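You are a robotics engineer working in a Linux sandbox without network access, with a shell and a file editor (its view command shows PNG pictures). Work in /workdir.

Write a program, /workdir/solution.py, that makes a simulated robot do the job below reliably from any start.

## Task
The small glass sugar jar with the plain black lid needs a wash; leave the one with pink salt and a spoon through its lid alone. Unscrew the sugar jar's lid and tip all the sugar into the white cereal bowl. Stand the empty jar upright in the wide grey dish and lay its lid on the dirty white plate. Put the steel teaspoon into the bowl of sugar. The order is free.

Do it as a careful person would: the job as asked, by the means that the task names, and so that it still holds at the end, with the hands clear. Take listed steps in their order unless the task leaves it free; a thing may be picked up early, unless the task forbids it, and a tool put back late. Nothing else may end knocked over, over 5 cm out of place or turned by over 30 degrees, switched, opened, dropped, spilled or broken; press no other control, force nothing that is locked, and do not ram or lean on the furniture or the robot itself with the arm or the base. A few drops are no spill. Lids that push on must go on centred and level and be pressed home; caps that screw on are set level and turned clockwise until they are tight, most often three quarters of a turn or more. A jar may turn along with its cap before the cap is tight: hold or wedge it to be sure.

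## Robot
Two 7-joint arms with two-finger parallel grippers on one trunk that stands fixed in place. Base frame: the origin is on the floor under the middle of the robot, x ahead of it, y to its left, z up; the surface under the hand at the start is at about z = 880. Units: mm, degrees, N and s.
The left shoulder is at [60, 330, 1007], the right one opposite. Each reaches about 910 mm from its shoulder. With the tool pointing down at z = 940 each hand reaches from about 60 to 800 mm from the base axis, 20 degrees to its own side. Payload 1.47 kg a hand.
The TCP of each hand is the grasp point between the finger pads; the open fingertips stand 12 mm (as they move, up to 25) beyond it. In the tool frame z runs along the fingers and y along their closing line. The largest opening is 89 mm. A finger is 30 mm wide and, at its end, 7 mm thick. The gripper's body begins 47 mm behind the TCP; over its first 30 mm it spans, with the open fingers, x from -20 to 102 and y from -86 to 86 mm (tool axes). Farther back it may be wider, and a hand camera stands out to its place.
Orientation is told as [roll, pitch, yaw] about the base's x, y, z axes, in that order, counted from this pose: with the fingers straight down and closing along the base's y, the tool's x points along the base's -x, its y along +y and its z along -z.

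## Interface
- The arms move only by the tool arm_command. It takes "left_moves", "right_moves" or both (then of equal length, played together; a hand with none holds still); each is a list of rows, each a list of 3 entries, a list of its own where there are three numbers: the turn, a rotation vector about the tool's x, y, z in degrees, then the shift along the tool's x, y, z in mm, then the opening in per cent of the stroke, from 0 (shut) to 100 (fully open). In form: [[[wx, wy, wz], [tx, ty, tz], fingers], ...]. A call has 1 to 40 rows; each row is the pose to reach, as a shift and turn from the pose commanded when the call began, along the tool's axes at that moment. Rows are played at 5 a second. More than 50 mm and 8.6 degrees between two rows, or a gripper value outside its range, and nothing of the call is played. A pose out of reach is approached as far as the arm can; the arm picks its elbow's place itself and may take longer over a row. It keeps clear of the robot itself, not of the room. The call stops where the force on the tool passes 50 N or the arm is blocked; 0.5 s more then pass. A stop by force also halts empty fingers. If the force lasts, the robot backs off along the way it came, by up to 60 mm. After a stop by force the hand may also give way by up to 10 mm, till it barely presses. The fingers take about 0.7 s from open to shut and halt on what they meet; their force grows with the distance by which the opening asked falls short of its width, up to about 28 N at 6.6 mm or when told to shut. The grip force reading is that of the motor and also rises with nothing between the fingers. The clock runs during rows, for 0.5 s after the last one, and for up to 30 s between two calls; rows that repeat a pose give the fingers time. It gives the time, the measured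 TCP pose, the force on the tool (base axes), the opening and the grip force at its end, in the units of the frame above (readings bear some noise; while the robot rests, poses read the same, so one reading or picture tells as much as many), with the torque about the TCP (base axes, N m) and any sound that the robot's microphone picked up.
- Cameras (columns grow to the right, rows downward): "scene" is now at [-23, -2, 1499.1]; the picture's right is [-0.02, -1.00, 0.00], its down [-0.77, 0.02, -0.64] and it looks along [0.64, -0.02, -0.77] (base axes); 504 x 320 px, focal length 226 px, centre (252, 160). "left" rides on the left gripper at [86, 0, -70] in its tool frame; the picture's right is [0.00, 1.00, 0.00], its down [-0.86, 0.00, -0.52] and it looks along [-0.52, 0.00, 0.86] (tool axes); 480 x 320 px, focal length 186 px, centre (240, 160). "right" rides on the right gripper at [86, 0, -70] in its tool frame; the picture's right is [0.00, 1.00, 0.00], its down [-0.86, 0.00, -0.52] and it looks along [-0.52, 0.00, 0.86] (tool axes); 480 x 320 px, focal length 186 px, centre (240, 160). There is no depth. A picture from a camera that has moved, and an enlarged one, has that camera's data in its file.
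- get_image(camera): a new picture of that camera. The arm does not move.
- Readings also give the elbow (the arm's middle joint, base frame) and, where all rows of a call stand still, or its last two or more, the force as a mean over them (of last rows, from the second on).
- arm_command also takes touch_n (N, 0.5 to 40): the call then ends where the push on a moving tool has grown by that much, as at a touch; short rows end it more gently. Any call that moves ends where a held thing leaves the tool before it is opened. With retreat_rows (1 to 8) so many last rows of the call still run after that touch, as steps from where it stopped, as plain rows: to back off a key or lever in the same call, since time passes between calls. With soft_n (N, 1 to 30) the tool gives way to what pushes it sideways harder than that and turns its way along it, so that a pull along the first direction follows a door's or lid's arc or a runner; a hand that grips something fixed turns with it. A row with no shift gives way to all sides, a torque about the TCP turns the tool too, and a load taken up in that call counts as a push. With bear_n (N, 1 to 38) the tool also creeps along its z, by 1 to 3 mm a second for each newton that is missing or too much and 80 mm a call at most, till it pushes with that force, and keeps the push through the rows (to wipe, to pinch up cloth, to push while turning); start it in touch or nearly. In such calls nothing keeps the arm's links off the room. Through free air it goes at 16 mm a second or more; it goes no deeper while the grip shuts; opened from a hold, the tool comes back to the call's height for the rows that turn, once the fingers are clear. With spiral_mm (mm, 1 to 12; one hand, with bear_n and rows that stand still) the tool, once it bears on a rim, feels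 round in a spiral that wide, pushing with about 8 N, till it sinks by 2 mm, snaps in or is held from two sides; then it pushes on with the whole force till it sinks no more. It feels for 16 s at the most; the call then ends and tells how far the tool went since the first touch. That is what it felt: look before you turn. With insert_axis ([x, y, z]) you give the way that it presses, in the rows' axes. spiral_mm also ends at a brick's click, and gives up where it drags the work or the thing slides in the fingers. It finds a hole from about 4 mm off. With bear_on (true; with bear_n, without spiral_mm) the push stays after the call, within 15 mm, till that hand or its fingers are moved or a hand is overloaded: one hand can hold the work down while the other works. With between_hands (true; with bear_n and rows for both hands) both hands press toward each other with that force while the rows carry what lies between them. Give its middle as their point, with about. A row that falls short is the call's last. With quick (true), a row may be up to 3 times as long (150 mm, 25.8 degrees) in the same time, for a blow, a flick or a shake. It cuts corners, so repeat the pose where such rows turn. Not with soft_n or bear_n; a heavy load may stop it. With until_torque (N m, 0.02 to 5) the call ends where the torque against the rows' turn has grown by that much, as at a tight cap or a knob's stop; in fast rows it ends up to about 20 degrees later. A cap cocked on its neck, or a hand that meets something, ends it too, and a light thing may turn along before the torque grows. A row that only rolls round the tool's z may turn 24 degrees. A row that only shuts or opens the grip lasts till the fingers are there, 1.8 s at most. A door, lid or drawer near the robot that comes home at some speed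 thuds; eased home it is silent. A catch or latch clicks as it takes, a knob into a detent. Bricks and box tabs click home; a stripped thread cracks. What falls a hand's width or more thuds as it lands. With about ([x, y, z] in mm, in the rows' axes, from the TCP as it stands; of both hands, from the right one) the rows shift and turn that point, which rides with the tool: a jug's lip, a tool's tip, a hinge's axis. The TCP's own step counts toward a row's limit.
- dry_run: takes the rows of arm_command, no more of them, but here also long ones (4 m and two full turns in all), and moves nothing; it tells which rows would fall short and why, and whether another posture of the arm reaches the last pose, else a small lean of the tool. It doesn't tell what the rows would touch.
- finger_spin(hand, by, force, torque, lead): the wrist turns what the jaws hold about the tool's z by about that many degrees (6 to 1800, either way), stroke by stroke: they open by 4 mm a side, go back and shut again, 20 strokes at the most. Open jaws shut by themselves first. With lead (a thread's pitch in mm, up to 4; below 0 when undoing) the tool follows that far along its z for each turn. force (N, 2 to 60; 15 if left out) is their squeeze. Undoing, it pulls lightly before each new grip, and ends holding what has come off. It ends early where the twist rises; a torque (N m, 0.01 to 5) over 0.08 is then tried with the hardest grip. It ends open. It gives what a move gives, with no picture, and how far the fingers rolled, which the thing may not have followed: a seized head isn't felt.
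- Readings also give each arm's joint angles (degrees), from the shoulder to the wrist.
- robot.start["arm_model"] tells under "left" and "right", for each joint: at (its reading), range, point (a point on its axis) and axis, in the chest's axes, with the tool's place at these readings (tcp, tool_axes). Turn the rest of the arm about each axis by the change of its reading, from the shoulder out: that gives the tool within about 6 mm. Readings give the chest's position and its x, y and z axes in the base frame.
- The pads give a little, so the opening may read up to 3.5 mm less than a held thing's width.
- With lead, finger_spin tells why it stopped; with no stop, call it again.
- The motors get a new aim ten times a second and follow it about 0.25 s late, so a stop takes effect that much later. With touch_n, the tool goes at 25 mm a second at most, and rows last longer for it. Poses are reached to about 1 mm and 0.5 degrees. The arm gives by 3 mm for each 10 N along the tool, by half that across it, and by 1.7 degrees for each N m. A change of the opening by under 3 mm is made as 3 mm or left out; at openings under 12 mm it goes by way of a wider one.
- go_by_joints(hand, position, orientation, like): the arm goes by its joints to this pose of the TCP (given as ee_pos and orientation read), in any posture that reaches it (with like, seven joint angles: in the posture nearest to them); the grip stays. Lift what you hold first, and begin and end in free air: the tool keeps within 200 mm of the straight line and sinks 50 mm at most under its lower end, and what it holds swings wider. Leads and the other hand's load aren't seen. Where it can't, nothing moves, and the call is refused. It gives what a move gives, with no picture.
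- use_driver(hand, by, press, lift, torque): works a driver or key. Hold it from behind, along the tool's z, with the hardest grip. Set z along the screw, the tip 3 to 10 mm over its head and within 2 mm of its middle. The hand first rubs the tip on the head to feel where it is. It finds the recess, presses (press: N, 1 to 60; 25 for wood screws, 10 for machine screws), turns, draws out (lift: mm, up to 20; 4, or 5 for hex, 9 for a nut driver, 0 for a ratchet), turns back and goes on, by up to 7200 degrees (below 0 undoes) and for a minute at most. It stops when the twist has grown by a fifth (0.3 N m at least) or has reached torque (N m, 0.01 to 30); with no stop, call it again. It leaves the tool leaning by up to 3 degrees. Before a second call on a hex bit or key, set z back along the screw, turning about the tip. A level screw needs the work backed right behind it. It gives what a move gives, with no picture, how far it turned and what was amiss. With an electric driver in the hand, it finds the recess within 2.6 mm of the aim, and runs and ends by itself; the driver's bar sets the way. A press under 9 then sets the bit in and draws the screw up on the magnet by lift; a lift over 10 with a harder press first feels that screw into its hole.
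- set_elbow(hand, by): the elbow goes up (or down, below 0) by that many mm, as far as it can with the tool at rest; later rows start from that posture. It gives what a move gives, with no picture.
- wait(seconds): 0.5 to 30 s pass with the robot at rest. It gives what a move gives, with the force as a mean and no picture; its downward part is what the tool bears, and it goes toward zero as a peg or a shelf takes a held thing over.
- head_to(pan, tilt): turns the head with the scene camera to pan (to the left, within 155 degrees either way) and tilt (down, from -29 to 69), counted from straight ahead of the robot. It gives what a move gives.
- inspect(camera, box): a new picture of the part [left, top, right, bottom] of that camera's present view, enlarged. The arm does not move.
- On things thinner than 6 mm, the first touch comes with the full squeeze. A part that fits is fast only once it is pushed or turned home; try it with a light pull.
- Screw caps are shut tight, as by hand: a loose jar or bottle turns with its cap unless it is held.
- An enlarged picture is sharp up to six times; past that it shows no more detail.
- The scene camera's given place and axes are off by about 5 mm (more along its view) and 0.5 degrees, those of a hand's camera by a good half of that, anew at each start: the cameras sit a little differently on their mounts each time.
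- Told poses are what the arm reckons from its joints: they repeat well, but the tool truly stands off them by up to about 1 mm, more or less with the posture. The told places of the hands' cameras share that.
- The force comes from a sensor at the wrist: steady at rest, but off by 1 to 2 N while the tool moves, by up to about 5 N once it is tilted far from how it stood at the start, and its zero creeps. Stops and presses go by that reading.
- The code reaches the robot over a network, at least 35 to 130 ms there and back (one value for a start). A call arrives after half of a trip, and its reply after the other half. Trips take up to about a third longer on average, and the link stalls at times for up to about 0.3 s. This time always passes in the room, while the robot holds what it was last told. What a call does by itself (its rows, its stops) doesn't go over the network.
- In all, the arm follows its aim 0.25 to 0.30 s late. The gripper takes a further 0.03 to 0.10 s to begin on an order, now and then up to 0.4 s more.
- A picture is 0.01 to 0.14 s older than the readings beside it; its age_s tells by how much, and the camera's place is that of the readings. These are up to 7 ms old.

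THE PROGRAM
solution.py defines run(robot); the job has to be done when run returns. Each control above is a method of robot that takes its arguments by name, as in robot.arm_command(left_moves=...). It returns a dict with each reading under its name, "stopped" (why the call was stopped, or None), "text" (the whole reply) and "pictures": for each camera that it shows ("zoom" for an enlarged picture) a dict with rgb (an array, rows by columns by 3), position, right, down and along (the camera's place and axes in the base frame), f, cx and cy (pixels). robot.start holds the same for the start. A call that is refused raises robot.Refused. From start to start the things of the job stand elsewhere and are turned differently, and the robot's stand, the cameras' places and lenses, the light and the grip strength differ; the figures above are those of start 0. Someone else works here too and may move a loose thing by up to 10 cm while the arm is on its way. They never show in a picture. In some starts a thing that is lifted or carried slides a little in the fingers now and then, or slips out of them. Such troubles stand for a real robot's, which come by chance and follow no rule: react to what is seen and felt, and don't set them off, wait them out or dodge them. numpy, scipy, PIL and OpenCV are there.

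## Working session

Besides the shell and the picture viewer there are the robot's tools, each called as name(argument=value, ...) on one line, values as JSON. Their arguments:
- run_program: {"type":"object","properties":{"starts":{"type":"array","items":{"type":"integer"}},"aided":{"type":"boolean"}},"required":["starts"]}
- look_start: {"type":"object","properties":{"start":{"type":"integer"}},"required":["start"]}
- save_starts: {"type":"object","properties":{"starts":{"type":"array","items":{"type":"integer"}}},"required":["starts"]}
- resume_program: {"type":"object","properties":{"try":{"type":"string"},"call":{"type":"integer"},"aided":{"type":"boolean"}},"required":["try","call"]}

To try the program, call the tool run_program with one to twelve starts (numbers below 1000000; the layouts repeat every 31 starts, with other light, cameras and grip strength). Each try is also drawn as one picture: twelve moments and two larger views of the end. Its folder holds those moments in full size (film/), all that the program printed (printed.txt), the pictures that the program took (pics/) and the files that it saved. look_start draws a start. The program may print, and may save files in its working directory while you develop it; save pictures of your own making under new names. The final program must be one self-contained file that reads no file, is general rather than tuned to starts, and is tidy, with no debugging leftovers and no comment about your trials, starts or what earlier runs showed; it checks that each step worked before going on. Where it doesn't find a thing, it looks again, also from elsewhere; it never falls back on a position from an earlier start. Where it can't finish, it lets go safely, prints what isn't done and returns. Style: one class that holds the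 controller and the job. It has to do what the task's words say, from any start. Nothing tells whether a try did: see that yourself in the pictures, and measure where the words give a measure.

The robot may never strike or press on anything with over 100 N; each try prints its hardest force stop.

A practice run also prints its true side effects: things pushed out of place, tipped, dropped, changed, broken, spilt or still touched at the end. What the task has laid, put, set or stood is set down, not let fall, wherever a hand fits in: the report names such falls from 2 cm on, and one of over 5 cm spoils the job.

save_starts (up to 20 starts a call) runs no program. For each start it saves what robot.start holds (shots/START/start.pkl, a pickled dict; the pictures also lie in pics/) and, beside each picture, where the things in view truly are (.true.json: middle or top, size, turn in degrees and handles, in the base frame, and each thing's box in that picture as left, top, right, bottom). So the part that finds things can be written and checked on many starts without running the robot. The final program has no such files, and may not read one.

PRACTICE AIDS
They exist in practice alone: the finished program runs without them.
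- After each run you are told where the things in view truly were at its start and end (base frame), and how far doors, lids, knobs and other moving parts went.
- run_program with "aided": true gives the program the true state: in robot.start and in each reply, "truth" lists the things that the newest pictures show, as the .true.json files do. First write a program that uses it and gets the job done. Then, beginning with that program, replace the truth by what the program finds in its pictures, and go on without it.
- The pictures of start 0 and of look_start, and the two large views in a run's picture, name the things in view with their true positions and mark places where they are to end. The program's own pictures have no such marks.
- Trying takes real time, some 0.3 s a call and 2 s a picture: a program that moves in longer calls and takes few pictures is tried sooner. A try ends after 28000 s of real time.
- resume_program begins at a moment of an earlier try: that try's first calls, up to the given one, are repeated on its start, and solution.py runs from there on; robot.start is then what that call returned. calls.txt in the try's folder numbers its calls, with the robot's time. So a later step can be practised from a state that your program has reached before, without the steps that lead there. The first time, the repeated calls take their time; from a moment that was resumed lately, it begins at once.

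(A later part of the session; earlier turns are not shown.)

```bash
cd /workdir && cat src/c_move.py && cat src/d_see.py
```

```text
    # ------------------------------------------------------------------ moving

    def note(self, reply):
        """Keep the readings of a reply."""
        self.state.update(reply)
        return reply

    def pose(self, hand):
        """The measured TCP and tool axes."""
        tool = Rotation.from_euler("xyz", self.state[f"{hand}_orientation"], degrees=True).as_matrix() @ TOOL_DOWN
        return np.array(self.state[f"{hand}_ee_pos"]), tool

    def joints(self, hand):
        return np.array(self.state[f"{hand}_joint angles"])

    def force(self, hand):
        return np.array(self.state[f"{hand}_ft_force"])

    def upper_first(self):
        """The hands in the order in which they can leave without getting in each other's way."""
        return sorted(HANDS, key=lambda hand: -self.pose(hand)[0][2])

    def off_posture(self, hand, goal):
        """How far the arm's parts are from where they would be in a posture."""
        centres = self.balls(hand, np.array([self.joints(hand), goal]), STROKE)[0]
        return np.linalg.norm(centres[0] - centres[1], axis=1).max()

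    def travel(self, hand, goal):
        """Go to a posture by the joints, in steps short enough to keep to the route. Says if it got there."""
        for _ in range(3):
            if self.off_posture(hand, goal) < 20 or all(self.swing(hand, via) for via in self.route(hand, goal)):
                return True
        return False

    def steps(self, hand, goal):
        """Postures on the straight line to the goal, the present one first; a hand with a load keeps its place.

        The robot takes another posture, or none, for a step in which the wrist sinks much more than the TCP.
        """
        start = self.joints(hand)
        least = int(np.abs(goal - start).max() // (15 if self.held[hand] else 45)) + 1
        for count in range(least, 6 * least):
            postures = np.linspace(start, goal, count + 1)
            tcp, _, points, _ = self.forward(hand, postures)
            if np.max(np.minimum(0, np.diff(tcp[:, 2])) - np.diff(points[:, 5, 2])) < 45:
                break
        return self.inverse(hand, postures, self.forward(hand, goal)[:2], 6) if self.held[hand] else postures

    def swing(self, hand, goal, retreat=True):
        """Go straight through joint space, and a step back after a bump. Says if it got there."""
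        postures = self.steps(hand, goal)
        for last, joints in zip(postures, postures[1:]):
            tcp, tool = (part[0] for part in self.forward(hand, joints)[:2])
            angles = Rotation.from_matrix(tool @ TOOL_DOWN).as_euler("xyz", degrees=True)
            try:
                reply = self.note(self.robot.go_by_joints(hand=hand, position=tcp.tolist(), orientation=angles.tolist(),
                                                          like=joints.tolist()))
            except self.robot.Refused:
                return False
            self.settle(hand, (tcp, tool), reply)
            if reply["stopped"]:
                self.bumps.append(self.pose(hand)[0])
                if retreat:
                    self.swing(hand, last, retreat=False)
                raise RuntimeError(f"the {hand} arm was stopped on its way")
            if self.off_posture(hand, joints) > 50:
                return False
        return True

    def settle(self, hand, target, reply):
        """Keep track of the commanded pose, from which rows count, and of what the hand holds."""
        tcp, tool = self.pose(hand)
        short = np.linalg.norm(tcp - target[0]) > 8 or np.linalg.norm(turn_between(tool, target[1])) > 4
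        self.aim[hand] = (tcp, tool) if reply["stopped"] or short else target
        if self.held[hand] and self.state[f"{hand}_width"] < self.held[hand].width - 5:
            self.lose_hold(hand)
        return short

    def lose_hold(self, hand):
        """The fingers have closed further than they should: take note of what became of their load."""
        held, width = self.held[hand], self.note(self.robot.wait(seconds=1))[f"{hand}_width"]
        if held.name == "jar" and width > NECK_WIDTH - 5:
            self.held[hand] = self.jar_load((held.grip[0], NECK_GRIP), NECK_WIDTH)
            raise RuntimeError(f"the jar slid down in the {hand} hand")
        self.held[hand] = None
        self.fallen.add(held.name)
        self.at[held.name], self.doubt[held.name] = np.r_[self.pose(hand)[0][:2], COUNTER], LOST
        raise RuntimeError(f"the {held.name} slipped out of the {hand} hand")

    def rows(self, hand, poses):
        """Poses in the base frame as the argument of arm_command or dry_run."""
        (origin, axes), last, rows = self.aim[hand], 0.0, []
        for tcp, tool in poses:
            spin = turn_between(axes, tool) @ axes
            last = spin if np.linalg.norm(spin - last) < 180 else spin * (1 - 360 / np.linalg.norm(spin))
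            rows.append([last.tolist(), ((tcp - origin) @ axes).tolist(), 100 * self.opening[hand] / STROKE])
        return {f"{hand}_moves": rows}

    def in_reach(self, hand, poses):
        """Ask the robot whether it could follow these poses."""
        path = [pose for last, key in zip([self.aim[hand]] + poses, poses) for pose in between(last, key, 150, 45)]
        return not any("fall short" in key for key in self.robot.dry_run(**self.rows(hand, path[:40])))

    def move(self, hand, *poses, step=20, angle=7, touch=None):
        """Go straight from pose to pose. With touch (N) the move may end early: says if it did."""
        path = [pose for last, key in zip((self.aim[hand],) + poses, poses) for pose in between(last, key, step, angle)]
        options = {"touch_n": touch} if touch else {}
        for first in range(0, len(path), 40):
            part = path[first:first + 40]
            reply = self.note(self.robot.arm_command(**self.rows(hand, part), **options))
            short = self.settle(hand, part[-1], reply)
            if reply["stopped"] and touch:
                return True
            if reply["stopped"] or short:
                self.refused.append((hand, self.joints(hand)))
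                raise RuntimeError(f"the {hand} hand fell short: {reply['stopped'] or 'out of reach'}")
        return False

    def shift(self, hand, offset, **options):
        """Move without turning."""
        return self.move(hand, (self.aim[hand][0] + offset, self.aim[hand][1]), **options)

    def fingers(self, hand, opening):
        """Drive the fingers to an opening and give the width at which they halt."""
        self.opening[hand] = opening
        self.settle(hand, self.aim[hand], self.note(self.robot.arm_command(**self.rows(hand, [self.aim[hand]]))))
        return self.state[f"{hand}_width"]

    def grip(self, hand, name, least, most):
        """Shut the fingers on a thing, which must then be between least and most wide. Gives its width."""
        width = self.fingers(hand, 0.0)
        if not least < width < most:
            raise RuntimeError(f"the {hand} hand missed the {name}")
        return width

    def release(self, hand, opening=STROKE):
        """Open the fingers and let go of what they hold."""
        self.held[hand] = None
        self.fingers(hand, opening)

    def park(self, hand):
        """Take a hand high up and out of the way on its own side, with its camera turned to the work."""
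        if not self.travel(hand, np.array([-68 - 0.6 * SIDE[hand] * self.ahead, -15, 0, 92, 66, 128, -95])):
            raise RuntimeError(f"the {hand} arm could not get out of the way")

    def overhead_posture(self, hand, aside):
        """The hand high over the work and looking down, so many degrees toward its own side."""
        return np.array([-SIDE[hand] * self.toward(hand, self.middle) - aside, -35, 0, 108, 0, 57, 0])

    # ------------------------------------------------------------------ seeing

    def view(self, picture, camera):
        """A picture as layers: lightness, warmth, bare counter and nearness of the robot's own parts."""
        position, axes = np.array(picture["position"]), np.array([picture[key] for key in ("right", "down", "along")])
        red, green, blue = np.log(picture["rgb"].astype(np.float32) + 8).transpose(2, 0, 1)
        rows, columns = np.mgrid[2:red.shape[0]:4, 2:red.shape[1]:4]
        rays = np.dstack([columns - picture["cx"], rows - picture["cy"], np.full(rows.shape, picture["f"])]) @ axes
        rays /= np.linalg.norm(rays, axis=2, keepdims=True)
        nearness = np.zeros(rows.shape, np.float32)
        for hand in HANDS:
            centres, radii = self.balls(hand, self.joints(hand), self.state[f"{hand}_width"], self.held[hand])
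            for offset, radius in zip(centres[0] - position, radii + (-1 if hand == camera else 10)):
                distance = np.linalg.norm(offset)
                if distance > radius + 5:
                    hidden = rays @ offset > np.sqrt(distance ** 2 - radius ** 2)
                    nearness = np.maximum(nearness, hidden / np.float32(distance))
        nearness = cv2.resize(nearness, red.shape[::-1], interpolation=cv2.INTER_NEAREST)
        colours = np.dstack([(red + green + blue) / 3, (red + green) / 2 - blue, red - green])
        view = SimpleNamespace(position=position, axes=axes, f=picture["f"], middle=(picture["cx"], picture["cy"]))
        view.layers = np.dstack([colours[..., :2], self.bare_counter(view, colours, nearness == 0), 1 - nearness])
        return view

    def snap(self, camera, zoom=False):
        """A new view from a camera; with zoom, enlarged on the middle of the counter and the things found so far."""
        view = self.view(self.robot.get_image(camera=camera)["pictures"][camera], camera)
        if zoom:
            areas = [self.middle + square(300, 300)]
            areas += [place + along(40) + square(130, 130) for place in self.at.values()]
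            corners = np.clip(self.project(view, np.reshape(areas, (-1, 3))), 0, view.layers.shape[1::-1])
            if np.ptp(corners, axis=0).min() > 40:
                box = [int(edge) for edge in (*corners.min(0), *corners.max(0))]
                view = self.view(self.robot.inspect(camera=camera, box=box)["pictures"]["zoom"], camera)
        return view

    @staticmethod
    def project(view, points):
        """Column and row at which points show in a view."""
        local = (points - view.position) @ view.axes.T
        return (view.f * local[..., :2] / np.maximum(local[..., 2:], 1) + view.middle - 0.5).astype(np.float32)

    def sample(self, view, layers, points):
        """The values of a view's layers where points show in it."""
        return cv2.remap(layers.astype(np.float32), self.project(view, points), None, cv2.INTER_LINEAR)

    def flatten(self, view, points):
        """The layers of a view at a level grid of points, and the size of its pixels there in cells."""
        distance = np.linalg.norm(points - view.position, axis=-1)
        size = distance / view.f / CELL
        layers = cv2.GaussianBlur(view.layers[..., :3], (0, 0), np.clip(0.4 / size.min(), 0.3, 2))
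        free = self.sample(view, view.layers[..., 3], points) > 1 - 1 / distance
        light, warm, bare = self.sample(view, layers, points).transpose(2, 0, 1)
        return light, warm, bare, ndimage.minimum_filter(free, 5), np.maximum(size, 1)

    def bare_counter(self, view, colours, free):
        """The pixels that show bare counter: large, smooth patches of its colour."""
        smooth = (ndimage.gaussian_gradient_magnitude(colours[..., 0], 1) < 0.028) & free
        colours = cv2.GaussianBlur(colours, (0, 0), 1.5)
        samples = self.sample(view, np.dstack([colours, smooth]), self.middle + square(300, 10)).reshape(-1, 4)
        samples = samples[samples[:, 3] > 0.99, :3]
        if len(samples) < 20:
            return np.zeros_like(smooth)
        usual = np.median(samples[samples[:, 1] >= np.percentile(samples[:, 1], 40)], 0)
        alike = np.all(np.abs(colours - usual + (0.3, -0.01, 0)) < (0.7, 0.075, 0.04), 2)
        labels = ndimage.label(ndimage.binary_opening(smooth & alike))[0]
        areas = np.bincount(labels.ravel())[1:]
        large = np.isin(labels, 1 + np.flatnonzero(areas > 0.15 * areas.max(initial=0)))
        return ndimage.binary_dilation(large, iterations=2)

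    def map_clutter(self, views):
        """Carve away the space through which bare counter is seen; what stays on the counter is clutter.

        It is no taller than its foot can bear, and may be a little wider higher up.
        """
        grid, heights = self.middle + square(800, 10), np.arange(0.0, CLUTTER_HEIGHT, 10)
        votes = np.array([sum(self.sample(view, view.layers[..., 2], grid + along(height)) > 0.5 for view in views)
                          for height in heights])
        sure = cv2.findNonZero(np.uint8(ndimage.binary_opening(votes[0] > 1, iterations=2)))
        if sure is None:
            raise RuntimeError("the counter was not found")
        counter = cv2.fillConvexPoly(np.zeros(grid.shape[:2], np.uint8), cv2.convexHull(sure), 1)
        taken = (votes[0] == 0) & (np.maximum.accumulate(counter) > 0)
        for name, place in self.at.items():
            taken &= apart(grid, place) > SHAPES[name][1] + 25
        steady = 100 * (ndimage.maximum_filter(ndimage.distance_transform_edt(taken), 5) - 0.95)
        self.clutter = np.minimum.accumulate(votes == 0) & taken & (heights[:, None, None] < steady)
        self.clutter[4:] = ndimage.binary_dilation(self.clutter[4:], np.ones((1, 3, 3)), 2, votes[4:] == 0)
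        self.spots = grid[(ndimage.distance_transform_edt(counter) > 7) & ~taken]
        self.clear_away()

    def clear_away(self):
        """Take the spoon, once found, out of the clutter, and measure the room that is left."""
        if "spoon" in self.at:
            offsets = (self.middle + square(800, 10) - self.at["spoon"]) @ turn(along(self.spoon_heading))
            self.clutter &= np.any(np.abs(offsets[..., :2]) > (80, 30), 2)
        self.gaps = 10 * ndimage.distance_transform_edt(~self.clutter)

    def room(self, points):
        """Distance from points to the clutter, which goes on above the map. Till it is mapped, it may be anywhere."""
        if self.clutter is None:
            return points[..., 2] - COUNTER - CLUTTER_HEIGHT
        cells = (points - self.middle + (800, 800, 0)) / 10
        return ndimage.map_coordinates(self.gaps, np.moveaxis(cells, -1, 0)[[2, 0, 1]], order=1, mode="nearest")

    @staticmethod
    def gather(image, pattern):
        """Weighted mean of an image under a pattern, for every place of the pattern."""
        pattern = (pattern / np.abs(pattern).sum()).astype(np.float32)
        return cv2.filter2D(image.astype(np.float32), -1, pattern, borderType=cv2.BORDER_CONSTANT)

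    @staticmethod
    def slope(image, blur):
        """The gradient of an image, as complex numbers."""
        return ndimage.gaussian_filter(image, blur, (1, 0)) + 1j * ndimage.gaussian_filter(image, blur, (0, 1))

    def match_round(self, name, view, points, expected):
        """How well a round thing would fit a view at each point, and how much of it would show.

        Where it is expected, its outline counts even if the light gives it another tone.
        """
        outlines, darker, cooler = LOOKS[name]
        fit = 1.0
        for radius, height in outlines[::-1]:
            light, warm, _, free, size = self.flatten(view, points + along(height))
            offsets = square(radius + 25) @ (1, 1j, 0)
            out = np.abs(offsets) - radius
            ring = np.exp(-(out / 1.5) ** 2 / 2)
            across = ring * np.exp(2j * np.angle(offsets))
            slopes = [size * self.slope(light, 0.7), size * self.slope(2 * warm, 1.2)]
            edges = free * np.sum(np.square(slopes), 0) / (np.sum(np.abs(slopes) ** 2, 0) + 0.012 ** 2)
            agreement = (self.gather(edges.real, across.real) + self.gather(edges.imag, across.imag)) * 2 / np.pi
            fit = fit * np.maximum(0.02, agreement) ** (1 / len(outlines))
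        for layer, band in ((light, darker), (warm, cooler)):
            if band and free.any():
                layer = free * (layer - np.median(layer[free]))
                outside, inside = (self.gather(layer, zone) / (self.gather(free, zone) + 0.01)
                                   for zone in ((out > 5) & (out < 22), (out < -4) & (out > -35)))
                fit *= np.maximum(0.7 * expected, np.interp(outside - inside, band, (0, 1, 1, 0)))
        return fit[None], self.gather(free, ring)

    def behind_things(self, view, points):
        """Which points of the counter the round things hide from a view."""
        rays = (view.position - points) / (view.position - points)[..., 2:]
        hidden = np.zeros(points.shape[:2], bool)
        for name in self.at.keys() & SHAPES.keys():
            floor, rim, top, _ = SHAPES[name]
            for share in np.linspace(0, 1, 4):
                hidden |= apart(points + rays * top * share, self.at[name]) < floor + (rim - floor) * share ** 0.7 + 4
        return hidden

    def match_spoon(self, view, points):
        """The same for the spoon, for each heading: its head and handle must stand out from a quiet ground."""
        light, warm, bare, free, _ = self.flatten(view, points + along(8))
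        free &= ~self.behind_things(view, points)

        def stand_out(layer, unit):
            usual = np.median(layer[free]) if free.any() else 0
            coded = np.clip(128 + free * (layer - usual) * 8 / unit, 0, 255).astype(np.uint8)
            return (coded.astype(float) - cv2.medianBlur(coded, 25)) / 8

        odd = stand_out(light, 0.1) ** 2 + np.minimum(0, stand_out(cv2.GaussianBlur(warm, (0, 0), 1), 0.04)) ** 2
        odd = free * odd / (1 + odd) * (1 - 0.6 * bare)  # Shadows on bare counter count for less.
        solid, restless = ndimage.grey_closing(odd, 3), odd + 0.15 * ~free
        fits = []
        for heading in HEADINGS:
            x, y, _ = (square(100) @ turn(along(heading))).transpose(2, 0, 1)
            head = np.hypot((x - 47) / 1.5, y)
            handle = np.hypot(np.maximum(0, np.abs(x + 27) - 42), y)
            around = (head > 20) & (handle > 8)
            parts = [self.gather(solid, inner) - 1.5 * self.gather(restless, around & outer)
                     for inner, outer in ((head < 14, head < 30), (np.exp(-(handle / 3) ** 2), handle < 20))]
            fits.append(np.sqrt(np.prod(np.maximum(0, parts), 0)))
        disc = np.linalg.norm(square(60), axis=2) < 60
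        seen = self.gather(free, disc)
        return 1.3 * np.array(fits) * np.minimum(seen, 2.5 * self.gather(bare, disc)), seen

    def find(self, name, views, centre, span):
        """The best fit for a thing within span of a place; where it is known to have been, less will do.

        The views may disagree as far as they are in doubt.
        """
        kind = "open jar" if name == "jar" and self.opened else name
        points = centre + square(span + 25 + (SHAPES[name][1] if name in SHAPES else 70))
        headings = level(HEADINGS if name == "spoon" else np.zeros(1))

        def around(place, distance, direction):
            aligned = (headings @ direction > 0.95) | (distance >= LOST)
            return (apart(points, place) < distance) & aligned[:, None, None]

        known = max(MOVED, self.doubt[name]) if name in self.at else 0
        expected = around(self.at.get(name, centre), known, level(self.spoon_heading * (name == "spoon")))
        total, shown, fits = 0.0, 0.0, []
        for view in views:
            if name == "spoon":
                fit, seen = self.match_spoon(view, points)
            else:
                fit, seen = self.match_round(kind, view, points, expected[0] & (known < LOST))
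            doubt = 2 + np.linalg.norm(view.position - centre) / 100
            slack = 2 * int(doubt / CELL) + 1
            total = total + ndimage.maximum_filter(fit, (3, slack, slack), mode=("wrap", "constant", "constant"))
            shown = shown + seen
            fits.append((fit, seen, doubt))
        score = total / (shown + 0.5) * (np.abs(points - centre).max(2) <= span) * (1 + 0.6 * expected)
        turned, *cell = np.unravel_index(score.argmax(), score.shape)
        best = points[tuple(cell)]
        results, weights = [], []
        for fit, seen, doubt in fits:
            fit = fit * around(best, 1.5 * doubt + 3, headings[turned]) + 1e-6 * around(best, 1, headings[turned])
            peak = np.maximum(0, fit - 0.85 * fit.max())
            peak /= peak.sum()
            doubt = 2 + (doubt - 2) / max(0.6, seen[tuple(cell)])
            results.append(np.r_[np.tensordot(peak.sum(0), points, 2), peak.sum((1, 2)) @ headings, doubt])
            weights.append(fit.max() ** 3 / doubt ** 2)
        place, direction, (doubt,) = np.split(np.average(results, 0, weights), (3, 6))
        return SimpleNamespace(score=score.max(), place=place, heading=bearing(direction), doubt=doubt,
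                               shown=shown[len(shown) // 2, len(shown) // 2])

    def lid_on_jar(self, views):
        """Whether the lid has fallen back onto the jar's mouth."""
        points = self.at["jar"] + square(90)
        fits = [self.match_round("jar", view, points, False)[0][0] for view in views]
        return np.mean([fit[apart(points, self.at["jar"]) < 25].max() for fit in fits]) > FOUND

    def handle_in_bowl(self, view, heading):
        """How clearly a view shows a thin line that rises from the bowl's floor over its rim at about this heading."""
        _, radius, height, depth = SHAPES["bowl"]
        heading, sway = np.mgrid[heading - 16:heading + 16:0.5, -20:21:4.0].reshape(2, -1, 1)
        floor = self.at["bowl"] + along(depth + 6) + along(sway, level(heading + 90))
        rim = self.at["bowl"] + along(height + 4) + radius * level(heading)
        lines = floor + np.linspace(0.5, 1.2, 24)[:, None] * (rim - floor)
        middle, *sides = (self.sample(view, view.layers, lines + side * level(heading + 90)) for side in (0, 8, -8))
        steps = np.array(sides)[..., 0] - middle[..., 0]
        contrast = np.abs(steps).min(0) * (steps.prod(0) > 0)
        free = np.all(np.array([middle, *sides])[..., 3] == 1, 0)
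        return np.max(np.sum(np.minimum(1, contrast / 0.12) * free, 1) / (np.sum(free, 1) + 3))

    def spoon_in_bowl(self, views):
        """Whether most of the views show a handle in the bowl, at whatever heading."""
        return any(np.median([self.handle_in_bowl(view, heading) for view in views]) > 0.5
                   for heading in range(0, 360, 30))

    def grains_in_jar(self, hand):
        """The share of the held jar's floor that is speckled."""
        view, (tcp, tool), offsets = self.snap(hand), self.pose(hand), square(24)
        floor = tcp + tool @ self.held[hand].foot + along(8) + offsets
        speckles = self.sample(view, cv2.cornerMinEigenVal(view.layers[..., 0].astype(np.float32), 5), floor)
        return np.mean(speckles[np.linalg.norm(offsets, axis=2) < 24] > 0.003)

    def believe(self, name, found, refine=True):
        """Take over a place that is new or, with refine, better seen than the known one. Says if it is new."""
        new = name not in self.at or apart(found.place, self.at[name]) > MOVED + found.doubt
        if new or refine and found.doubt < max(CLOSE, self.doubt[name]):
            self.at[name], self.doubt[name] = found.place, found.doubt
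            if name == "spoon":
                self.spoon_heading = found.heading
        return new

    def has_moved(self, name, cameras=CAMERAS, refine=True):
        """Look at a thing again, and say whether it has been moved. A faint fit at its old place says no."""
        found = self.find(name, [self.snap(camera) for camera in cameras], self.at[name], 125)
        if found.score >= FOUND:
            return self.believe(name, found, refine)
        still_there = found.score > FOUND / 2 and apart(found.place, self.at[name]) < MOVED
        if found.shown > 0.8 and not still_there:
            raise RuntimeError(f"the {name} is no longer where it was")
        return False

    def survey(self):
        """Find the things that the next steps need, looking from more places while any is missing."""
        free = [hand for hand in self.upper_first() if not self.held[hand]]
        for hand in free:
            self.park(hand)
            self.release(hand)
        self.note(self.robot.head_to(pan=self.ahead, tilt=48))
        views = [self.snap("scene", zoom=True)] + [self.snap(hand) for hand in HANDS]
        if self.doubt.get("lid") == LOST and self.lid_on_jar(views):
            del self.at["lid"], self.doubt["lid"]
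            self.opened = False
        names = ["bowl", "dish", "plate", "jar"] + ["lid"] * self.opened + ["spoon"] * (self.poured and not self.dipped)
        missing = [name for name in names if name not in [held.name for held in self.held.values() if held]]
        for attempt, aside in enumerate((None, 20, -10, 45)):
            for hand in free if aside else ():
                self.travel(hand, self.overhead_posture(hand, aside))
                views.append(self.snap(hand))
                self.park(hand)
            if aside or self.clutter is not None:
                missing = [name for name in missing if not self.locate(name, views, widely=attempt > 1)]
            if not missing:
                break
        if missing == ["spoon"] and self.spoon_in_bowl(views):
            self.dipped = True
        elif missing and not (missing == ["spoon"] and self.peek_for_spoon(views)):
            raise RuntimeError(f"the {missing[0]} was not found")
        if self.clutter is None:
            self.map_clutter(views + self.first_views + [self.snap("scene")])
        self.clear_away()

    def locate(self, name, views, widely):
        """Search for a thing near where it last was, or else anywhere on the counter."""
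        areas = [(self.at[name], 125, FOUND)] if name in self.at else []
        if widely or not areas:
            areas.append((self.middle, 420 if name == "spoon" else 620, SURE))
        for centre, span, enough in areas:
            found = self.find(name, views, centre, span)
            if found.score > enough and (self.spots is None or apart(self.spots, found.place).min() < 100):
                self.believe(name, found)
                return True
        return False

    def peek_for_spoon(self, views):
        """Look for the spoon from close by: where the views show its likeliest trace, and where it last was."""
        places = [self.find("spoon", views, self.middle, 420).place]
        if "spoon" in self.at:
            places += [self.find("spoon", views, self.at["spoon"], 125).place, self.at["spoon"]]
        finds = []
        for place in places:
            plan = cheapest(self.plan_peek(hand, place) for hand in HANDS)
            if plan.cost < BEARABLE:
                self.travel(plan.hand, plan.first)
                finds.append(self.find("spoon", [self.snap(plan.hand)], place, 125))
                self.park(plan.hand)
        finds = [found for found in finds if found.score > FOUND]
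        if finds:
            self.believe("spoon", max(finds, key=lambda found: found.score))
        return bool(finds)
```

```bash
cd /workdir && cat src/e_job.py | head -260
```

```text
    # ------------------------------------------------------------------ plans

    def toward(self, hand, place):
        """Heading from a shoulder to a place."""
        return bearing(place - self.arms[hand].points[0])

    def jar_load(self, grip, width=JAR_WIDTH):
        """The jar as it lies in the hand, with room for it to slide down: its axis and its balls, in tool axes."""
        axis = facing(0.0, grip[0])[2]
        foot = along(JAR_DEPTH) - grip[1] * axis
        edge = foot + (9 - SLIDE) * axis + 25 * level(np.arange(0, 360, 45)) @ facing(0.0, grip[0])
        balls = np.r_[np.c_[foot + along([12, 46, 80], axis), [36] * 3], np.c_[edge, [10] * 8]]
        return SimpleNamespace(name="jar", grip=grip, axis=axis, foot=foot, width=width, balls=balls)

    def lid_load(self, width):
        """The lid as it lies in the hand."""
        balls = np.c_[24 * level(np.arange(0, 360, 60)) + along(10), [12] * 6]
        return SimpleNamespace(name="lid", width=width, balls=balls)

    def plan_peek(self, hand, place):
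        """Plan to hold the hand's camera over a place, looking down past the fingers."""
        def script(heading, pitch, height, short):
            tool = facing(heading, pitch)
            camera = place + along(height) - along(short, level(heading))
            return [(camera - tool @ HAND_CAMERA, tool)], ((height - 260) / 30) ** 2 + (short / 20) ** 2

        ahead = self.toward(hand, place)
        return self.plan(hand, script, [(ahead - 90, ahead + 90), (50, 72), (240, 420), (0, 100)])

    def plan_side(self, hand, grip, foot, placing=False, favour=None, near=None):
        """Plan to take the jar from the side at foot(), or to stand it there."""
        def script(heading, back):
            tool = facing(heading, grip[0])
            tcp = foot() + along(grip[1]) - JAR_DEPTH * tool[..., 2]
            above = tcp + along(2 * LIFT if placing else LIFT)
            poses = [(tcp - along(back, level(heading)) + along(110), tool), (tcp, tool), (above, tool)]
            cost = ((back - 60) / 40) ** 2 + (0 if favour is None else ((heading - favour) / 60) ** 4)
            return poses[::-1] if placing else poses, cost

        ahead = self.toward(hand, foot())
        ranges = [(ahead - 85, ahead + 85), (10, 80)]
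        if placing:
            return self.plan(hand, script, ranges, ("jar", "counter", "dish"), near=near, load=self.jar_load(grip))
        return self.plan(hand, script, ranges, ("jar",), near=near)

    def plan_twist(self, hand, hold):
        """Plan the strokes on the lid, with the camera turned away from the holding hand."""
        def script(first, span, back):
            last, top = np.minimum(first + span, 50), self.at["jar"] + along(LID_TOP + 0 * first)
            begin, end = facing(hold.values[0] + first, 90), facing(hold.values[0] + last, 90)
            above = top + along(100) - along(back, level(self.toward(hand, self.at["jar"])))
            poses = [(above, begin), (top + along(35), begin), (top, begin), (top, end), (top + along(40), end)]
            return poses, ((100 - last + first) / 18) ** 2 + (back / 30) ** 2

        return self.plan(hand, script, [(-50, 0), (50, 110), (0, 70)], touch=("jar",), partner=hold.keys[1])

    def plan_lid(self, hand, placing=False, **scene):
        """Plan to take the loose lid from above, or to lay it on the plate."""
        def script(heading, lean, short):
            tool = facing(heading, 90 - lean)
            tcp = place() - along(short, level(ahead))
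            poses = [(tcp + along(100) - along(30, level(ahead)), tool), (tcp + along(LIFT), tool), (tcp, tool)]
            return [poses[1], poses[2], poses[1], poses[0]] if placing else poses, (lean / 5) ** 2 + (short / 8) ** 2

        def place():
            if placing:
                return self.at["plate"] + along(SHAPES["plate"][3] + LID_GRIP)
            return self.at["lid"] + along(LID_GRIP + 2)

        ahead = self.toward(hand, place())
        return self.plan(hand, script, [(ahead - 150, ahead + 150), (-14, 14), (0, 20 * placing)],
                         ("counter", "plate", "lid"), load=self.lid_load(JAR_WIDTH) if placing else None, **scene)

    def plan_pour(self, hand, **scene):
        """Plan to roll the jar over the bowl till it stands on its head."""
        load = self.jar_load(HIGH_GRIP)
        mouth = along(JAR_DEPTH) + (JAR_HEIGHT - HIGH_GRIP[1]) * load.axis

        def script(heading, way, last_pitch, drift, lift):
            poses = []
            for roll, height in ((0, 210), (45, 198), (90, 152), (112, 142), (134, 146), (156, 152), (178, 152)):
                pitch = HIGH_GRIP[0] + (last_pitch - HIGH_GRIP[0]) * max(0, roll / 90 - 1)
                tool = facing(heading + drift * roll / 180, pitch, np.where(way < 0, -roll, roll))
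                place = self.at["bowl"] + along(height + lift * roll / 180) - 28 * (tool @ load.axis) * (1, 1, 0)
                poses.append((place - tool @ mouth, tool))
            return poses, ((last_pitch + 4) / 5) ** 2 + (drift / 25) ** 2 + (lift / 15) ** 2

        ahead = self.toward(hand, self.at["bowl"])
        return self.plan(hand, script, [(ahead - 85, ahead + 85), (-1, 1), (-8, 12), (-40, 40), (0, 30)],
                         opening=JAR_WIDTH, load=load, **scene)

    def plan_pinch(self, hand, flip):
        """Plan to pinch the spoon's handle, the camera over its head (flip 0) or its end (180)."""
        def script(lean, sway, behind):
            heading = self.spoon_heading + flip
            tool = turn(along(sway, level(heading))) @ facing(heading, 90 - lean)
            tip = self.at["spoon"] - along(behind, level(self.spoon_heading))
            rise = 1 + 16 * np.abs(tool[..., 2, 0]) + 10 * np.abs(tool[..., 2, 1])
            tcp = tip + along(rise) - 25 * tool[..., 2]
            poses = [(tcp - 40 * tool[..., 2] + along(50), tool), (tcp, tool), (tcp + along(LIFT), tool)]
            return poses, (lean / 10) ** 2 + (sway / 4) ** 2 + ((behind - 12) / 8) ** 2

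        return self.plan(hand, script, [(-40, 40), (-16, 16), (-6, 42)], opening=SPOON_OPENING, touch=("counter",))

    def spoon_load(self, pinch):
        """The spoon as it lies in the hand: its axes, its head and its balls, in tool axes."""
        tcp, tool = pinch.poses()[1]
        points = (self.at["spoon"] + along(5) + along(np.linspace(50, -60, 5), level(self.spoon_heading)) - tcp) @ tool
        return SimpleNamespace(name="spoon", axes=tool.T @ turn(along(self.spoon_heading)), head=points[0],
                               width=6.0, balls=np.c_[points, [25] * 5])

    def plan_dip(self, hand, load, **scene):
        """Plan to lower the spoon, head first, till it lies in the sugar and leans on the rim."""
        def script(heading, slope):
            tool = turn(along(heading)) @ turn(along(slope, np.array([0, 1, 0]))) @ load.axes.T
            tcp = self.at["bowl"] + along(SHAPES["bowl"][3] + 12) + 10 * level(heading) - tool @ load.head
            poses = [(tcp + along(90), tool), (tcp, tool), (tcp - 50 * tool[..., 2] + along(60), tool)]
            return poses, ((slope - 38) / 5) ** 2

        return self.plan(hand, script, [(-200, 200), (35, 50)], ("counter", "bowl"), SPOON_OPENING, load=load, **scene)

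    def plan_unscrewing(self, foot):
        """The best way to share holding and twisting between the hands, were the jar at foot."""
        options, kept = [], self.at["jar"]
        self.at["jar"] = foot
        for holder in sorted(HANDS, key=lambda hand: -apart(self.at["plate"], self.arms[hand].points[0])):
            turner = OTHER[holder]
            hold = self.plan_side(holder, LOW_GRIP, lambda: self.at["jar"], favour=self.toward(turner, foot))
            twist = self.plan_twist(turner, hold)
            lay = self.plan_lid(turner, placing=True, near=twist.keys[-1], partner=hold.keys[1])
            options.append(SimpleNamespace(hold=hold, cost=max(hold.cost, twist.cost, lay.cost)))
            if options[-1].cost < GOOD:
                break
        self.at["jar"] = kept
        return cheapest(options)

    def plan_carry(self, goal, grips):
        """The best hand and grip to carry the jar to goal()."""
        options = []
        for grip in grips:
            for hand in HANDS:
                take = self.plan_side(hand, grip, lambda: self.at["jar"])
                put = self.plan_side(hand, grip, goal, placing=True, near=take.keys[-1])
                options.append(SimpleNamespace(hand=hand, grip=grip, cost=max(take.cost, put.cost)))
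            if cheapest(options).cost < GOOD:
                break
        return cheapest(options)

    def free_spots(self):
        """Bare places between the things on the counter, those handiest for both arms first."""
        spots = self.spots
        gaps = [apart(spots, place) - SHAPES[name][1] for name, place in self.at.items()
                if name in SHAPES and name != "jar"]
        gap = np.min(gaps + [self.room(spots + along(10))], 0)
        reach = np.array([apart(spots, self.arms[hand].points[0]) for hand in HANDS])
        cost = np.sum(((reach - 530) / 70) ** 2, 0) + (np.maximum(0, 140 - gap) / 25) ** 2
        chosen = []
        for spot in spots[np.argsort(cost)][gap[np.argsort(cost)] > 60]:
            if len(chosen) < 5 and all(apart(spot, other) > 55 for other in chosen):
                chosen.append(spot)
        return chosen

    # ------------------------------------------------------------------ handling

    def approach(self, name, planner):
        """Go to a plan's first pose and look again; plan anew if the thing is no longer there."""
        for _ in range(6):
            plan = planner()
            if plan.cost > self.bearable:
                self.bearable += 7  # Rather a tighter way next time than none.
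                raise RuntimeError(f"the {plan.hand} hand has no safe way to the {name or 'jar'}")
            if not (self.travel(plan.hand, plan.first) and self.in_reach(plan.hand, plan.way() + plan.poses())):
                self.refused.append((plan.hand, plan.keys[-1]))
                continue
            self.move(plan.hand, *(plan.way()[1:] or plan.poses()[:1]), step=25)
            cameras = [plan.hand] if name == "spoon" else CAMERAS  # From afar, the spoon shows too faintly.
            if name is None or not self.has_moved(name, cameras):
                return plan
        raise RuntimeError(f"the {plan.hand} hand did not get to the {name or 'jar'}")

    def close_in(self, name, plan, index, short=0.0):
        """Go to a plan's key pose, or so far short over it, in stages, keeping an eye on the thing."""
        for _ in range(6):
            tcp, tool = plan.poses()[index]
            stages = between(self.aim[plan.hand], (tcp + along(short), tool), 45, 30)
            self.move(plan.hand, stages[0])
            if self.has_moved(name, [plan.hand], refine=False):
                raise RuntimeError(f"the {name} was moved")
            if len(stages) == 1:
                break
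        return plan.poses()

    def alone(self, plan):
        """Get the other arm out of a plan's way."""
        self.park(OTHER[plan.hand])
        return plan

    def hold_jar(self, hand, grip, **wishes):
        """Close a hand round the standing jar."""
        plan = self.approach("jar", lambda: self.plan_side(hand, grip, lambda: self.at["jar"], **wishes))
        self.move(hand, self.close_in("jar", plan, 1)[1])
        self.grip(hand, "jar", JAR_WIDTH - 6, JAR_WIDTH + 5)
        self.centre_jar(hand)
        return plan

    def centre_jar(self, hand):
        """The jar stands midway between the fingers that are shut on it."""
        tcp, tool = self.pose(hand)
        self.at["jar"][:2] += ((tcp - self.at["jar"]) @ tool[:, 1]) * tool[:2, 1]

    def lift_jar(self, hand, grip):
        """Take the standing jar and raise it a little."""
        plan = self.hold_jar(hand, grip)
        above = plan.poses()[2]
        self.held[hand], self.came_from = self.jar_load(grip), self.at.pop("jar")
        self.move(hand, above)

    def set_down(self, hand, above, down):
        """Lower what a hand holds from one pose to about the other, till it touches, and let go of it."""
        self.move(hand, above)
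        if not self.move(hand, (down[0] - along(12), down[1]), step=4, touch=3.5):
            raise RuntimeError(f"the {self.held[hand].name} found nothing to rest on")
        self.fallen.discard(self.held[hand].name)
        self.release(hand)

    def stand_jar(self, hand, name, foot):
        """Stand the held jar at foot(), which lies on the named thing or, with None, on the counter."""
        grip = self.held[hand].grip
        plan = self.approach(name, lambda: self.plan_side(hand, grip, foot, placing=True))
        if self.poured and self.grains_in_jar(hand) > 0.25:
            print("Some sugar is still in the jar.")
            self.poured = self.pours >= POURS
        above, down, away = plan.poses()
        self.set_down(hand, above, down)
        self.at["jar"], self.doubt["jar"] = foot().copy(), MOVED
        self.move(hand, away)
        self.has_moved("jar", [hand])

    def dish_floor(self):
        return self.at["dish"] + along(SHAPES["dish"][3])

    def carry_jar(self, carry, name, foot):
        """Pick the jar up and stand it elsewhere."""
        self.park(OTHER[carry.hand])
        self.lift_jar(carry.hand, carry.grip)
        self.stand_jar(carry.hand, name, foot)

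    def bring_jar_near(self):
        """Give a plan for unscrewing, first moving the jar if both hands cannot work on it where it is."""
        best = self.plan_unscrewing(self.at["jar"])
        if best.cost < 1.5 * GOOD:
            return best
        move = None
        for spot in self.free_spots():
            there = self.plan_unscrewing(spot)
            if there.cost < best.cost - 5:
                carry = self.plan_carry(spot.copy, CARRY_GRIPS)
                if carry.cost < min(best.cost, BEARABLE):
                    best, move = there, (carry, None, spot.copy)
```

```bash
cd /workdir && cat src/e_job.py | tail -n +261; cat dev/build.py
```

```text
            if best.cost < GOOD:
                break
        if move:
            self.carry_jar(*move)
        return best

    # ------------------------------------------------------------------ steps of the job

    def unscrew(self):
        """Hold the jar, turn the lid stroke by stroke till it comes off, and lay it on the plate."""
        shared = self.bring_jar_near()
        holder = shared.hold.hand
        turner = OTHER[holder]
        self.park(turner)
        hold = self.hold_jar(holder, LOW_GRIP, favour=self.toward(turner, self.at["jar"]), near=shared.hold.first)
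        hold.keys[1] = self.joints(holder)
        twist = self.approach(None, lambda: self.plan_twist(turner, hold))
        self.move(turner, twist.poses()[1])
        self.has_moved("jar", [turner])
        self.centre_jar(holder)
        _, near, (top, begin), (_, end), away = twist.poses()
        rise = THREAD_PITCH * turn_between(begin, end)[2] / 360
        self.move(turner, near)
        at_rest = self.force(turner)[2]
        for stroke in range(12):
            grip = top + along(min(stroke * rise, 3))
            self.move(turner, (grip, begin), step=20, angle=20)
            width = self.grip(turner, "lid", JAR_WIDTH - 4, JAR_WIDTH + 7)
            self.move(turner, (grip + along(rise), end), angle=8)
            if self.comes_off(turner, at_rest):
                break
            self.release(turner)
        else:
            raise RuntimeError("the lid did not come off")
        self.held[turner] = self.lid_load(width)
        self.opened = True
        self.move(turner, away, step=10)
        self.lay_lid(turner)
        self.release(holder)
        self.move(holder, hold.poses()[0])

    def comes_off(self, hand, at_rest):
        """Pull lightly at the lid, a little at a time; ease off again if it holds."""
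        start = self.aim[hand]
        for _ in range(4):
            self.shift(hand, along(4))
            if at_rest - self.force(hand)[2] > 3:
                self.move(hand, start)
                return False
        return True

    def lay_lid(self, hand):
        """Lay the held lid on the plate."""
        above, down, *away = self.approach("plate", lambda: self.plan_lid(hand, placing=True)).poses()
        self.set_down(hand, above, down)
        self.at["lid"], self.doubt["lid"] = down[0] - along(LID_GRIP), MOVED
        self.move(hand, *away)
        self.has_moved("lid", [hand])
        self.park(hand)

    def fetch_lid(self):
        """Pick up the lid that lies loose."""
        def best_grip():
            options = [self.plan_lid(hand) for hand in HANDS]
            for take in options:
                take.cost = max(take.cost, self.plan_lid(take.hand, placing=True, near=take.keys[1]).cost)
            return self.alone(cheapest(options))

        plan = self.approach("lid", best_grip)
        hand = plan.hand
        _, above, down = self.close_in("lid", plan, 1)
        self.move(hand, above, down)
        self.held[hand] = self.lid_load(self.grip(hand, "lid", JAR_WIDTH - 4, JAR_WIDTH + 7))
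        del self.at["lid"]
        self.move(hand, above)

    def fetch_open_jar(self):
        """Pick up the open jar with the hand that can best pour from it and then stand it in the dish."""
        options = []
        for hand in HANDS:
            take = self.plan_side(hand, HIGH_GRIP, lambda: self.at["jar"])
            tip = self.plan_pour(hand, near=take.keys[-1])
            put = self.plan_side(hand, HIGH_GRIP, self.dish_floor, placing=True, near=tip.keys[0])
            options.append(SimpleNamespace(hand=hand, cost=max(take.cost, tip.cost) + min(put.cost, 2 * GOOD) / 3))
        self.lift_jar(self.alone(cheapest(options)).hand, HIGH_GRIP)

    def pour(self, hand):
        """Tip the held jar over the bowl and shake it out; turn back at once if the bowl has been moved."""
        plan = self.approach("bowl", lambda: self.plan_pour(hand))
        poses = plan.poses()
        self.move(hand, *poses[:3])
        if self.has_moved("bowl"):
            return self.move(hand, *poses[1::-1])
        poses = plan.poses()
        self.move(hand, *poses[2:], angle=3)
        self.shake(hand)
        self.move(hand, *poses[-2::-1])
        self.poured, self.pours = True, self.pours + 1

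    def go_on_with_jar(self, hand):
        """Pour from the held jar or stand it in the dish; where this hand or this grip won't do, put it aside."""
        grip = self.held[hand].grip
        if self.poured and self.plan_side(hand, grip, self.dish_floor, placing=True).cost < 2 * GOOD:
            self.stand_jar(hand, "dish", self.dish_floor)
        elif self.opened and not self.poured and grip == HIGH_GRIP and self.plan_pour(hand).cost < BEARABLE:
            self.pour(hand)
        else:
            self.stand_jar_aside(hand)

    def stand_jar_aside(self, hand):
        """Stand the jar on the counter: where it came from if it is still near there, else at a handy place."""
        spots = [self.came_from] if apart(self.came_from, self.aim[hand][0]) < 60 else []
        self.stand_jar(hand, None, (spots + self.free_spots() + [self.came_from])[0].copy)

    def shake(self, hand):
        """Jog a hand up and down."""
        tcp, tool = self.aim[hand]
        self.move(hand, *[(tcp + along(12), tool), (tcp, tool)] * 3, (tcp, tool), (tcp, tool))

    def put_jar_in_dish(self):
        """Bring the empty jar from where it stands to the dish."""
        self.carry_jar(self.plan_carry(self.dish_floor, CARRY_GRIPS), "dish", self.dish_floor)

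    def fetch_spoon(self):
        """Feel for the counter with the fingers astride the spoon's handle, pinch it and lift it."""
        def best_pinch():
            options = [self.plan_pinch(hand, flip) for hand in HANDS for flip in (0, 180)]
            for pinch in options:
                if pinch.cost < self.bearable:
                    dip = self.plan_dip(pinch.hand, self.spoon_load(pinch), near=pinch.keys[-1])
                    pinch.cost = max(pinch.cost, dip.cost)
            return self.alone(cheapest(options))

        for hand in HANDS:
            self.park(hand)
        pinch = self.approach("spoon", best_pinch)
        hand = pinch.hand
        self.release(hand, SPOON_OPENING)
        _, down, away = self.close_in("spoon", pinch, 1, short=18)
        self.move(hand, (down[0] + along(12), down[1]))
        self.move(hand, (down[0] - along(4), down[1]), step=3, touch=3)
        self.shift(hand, along(-SPOON_OPENING / 2 * abs(down[1][2, 1])))  # The lower finger rises as it shuts.
        self.grip(hand, "spoon", 1.5, 14)
        self.held[hand] = self.spoon_load(pinch)
        del self.at["spoon"]
        self.move(hand, away)

    def dip_spoon(self, hand):
        """Lay the held spoon in the bowl, and look whether it leans on the rim."""
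        plan = self.approach("bowl", lambda: self.plan_dip(hand, self.held[hand]))
        above, down, away = plan.poses()
        self.move(hand, above, (down[0] + along(20), down[1]))
        self.move(hand, down, step=4, touch=2.5)
        self.release(hand, SPOON_OPENING)
        self.move(hand, away)
        self.release(hand)
        self.dipped = self.handle_in_bowl(self.snap(hand), plan.values[0] + 180) > 0.45

    # ------------------------------------------------------------------ the whole job

    def lies_in(self, name, vessel, slack):
        """Whether a thing has been set down in a vessel, rather than fallen into it."""
        return {name, vessel} <= self.at.keys() - self.fallen and apart(self.at[name], self.at[vessel]) < slack

    def undone(self):
        """What is left of the job, in words."""
        tasks = {"the lid is not unscrewed": self.opened,
                 "the lid is not on the plate": self.lies_in("lid", "plate", 50),
                 "the sugar is not in the bowl": self.poured,
                 "the jar is not in the dish": self.poured and self.lies_in("jar", "dish", 40),
                 "the spoon is not in the bowl": self.dipped}
        return [task for task, done in tasks.items() if not done]

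    def next_step(self):
        """What to do next, or None if it is time to look round."""
        when_holding = {"lid": self.lay_lid, "spoon": self.dip_spoon, "jar": self.go_on_with_jar}
        for hand, held in self.held.items():
            if held:
                return partial(when_holding[held.name], hand)
        if not self.opened:
            return self.unscrew
        if not self.lies_in("lid", "plate", 50):
            return self.fetch_lid
        if not self.poured:
            return self.fetch_open_jar
        if not self.lies_in("jar", "dish", 40):
            return self.put_jar_in_dish
        return self.fetch_spoon if "spoon" in self.at else None

    def back_off(self):
        """Open the empty hands and draw them up and away from the counter."""
        for hand in self.upper_first():
            tcp, tool = self.aim[hand]
            if self.held[hand] or tcp[2] > COUNTER + 200:
                continue
            self.release(hand, STROKE if self.state[f"{hand}_width"] > SPOON_OPENING + 5 else SPOON_OPENING)
            with suppress(*self.mishaps):
                self.shift(hand, along(50) - 15 * tool[:, 2])
                self.shift(hand, along(40) - 30 * level(self.toward(hand, tcp)))

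    def let_go(self, hand):
        """Put down what a hand still holds, without doing more of the job."""
        if self.held[hand].name == "jar":
            return self.stand_jar_aside(hand)
        self.shift(hand, along(COUNTER - self.aim[hand][0][2]), step=5, touch=3)
        self.release(hand, self.state[f"{hand}_width"] + 20)

    def run(self):
        """Look round and do the next steps till a last look finds all done; after a trouble, begin with a look."""
        troubles = Counter()
        for _ in range(ROUNDS):
            try:
                self.survey()
                if not self.undone():
                    return
                for _ in range(8):
                    step = self.next_step()
                    if step is None:
                        break
                    step()
            except self.mishaps as trouble:
                print(f"Trouble: {trouble}.")
                self.back_off()
                self.doubt = {name: max(doubt, MOVED) for name, doubt in self.doubt.items()}
                troubles[str(trouble)] += 1
                if max(troubles.values()) >= REPEATS:
                    break
        for hand in self.upper_first():
            with suppress(*self.mishaps):
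                if self.held[hand]:
                    self.let_go(hand)
                self.back_off()
                self.park(hand)
        print(f"Not done: {', '.join(self.undone()) or 'the last check'}.")


def run(robot):
    Job(robot).run()
import sys
src=''.join(open(f'/workdir/src/{n}.py').read() for n in('a_head','b_model','c_move','d_see','e_job'))
for x in sys.argv[1:]: src+='\n\n'+open(f'/workdir/dev/{x}.py').read()
open('/workdir/solution.py','w').write(src)
```

```bash
cd /workdir && python dev/build.py && cp solution.py final_046.py && rm -rf src_046 && cp -r src src_046 && awk 'length>120' solution.py | wc -l && python -m pyflakes solution.py 2>&1 | head; python -c "import ast;ast.parse(open('solution.py').read())"; grep -n "print\|open(\|truth\|pickle" solution.py
```

```text
0
python3.13: No module named pyflakes
1068:            print("Some sugar is still in the jar.")
1318:                print(f"Trouble: {trouble}.")
1330:        print(f"Not done: {', '.join(self.undone()) or 'the last check'}.")
```

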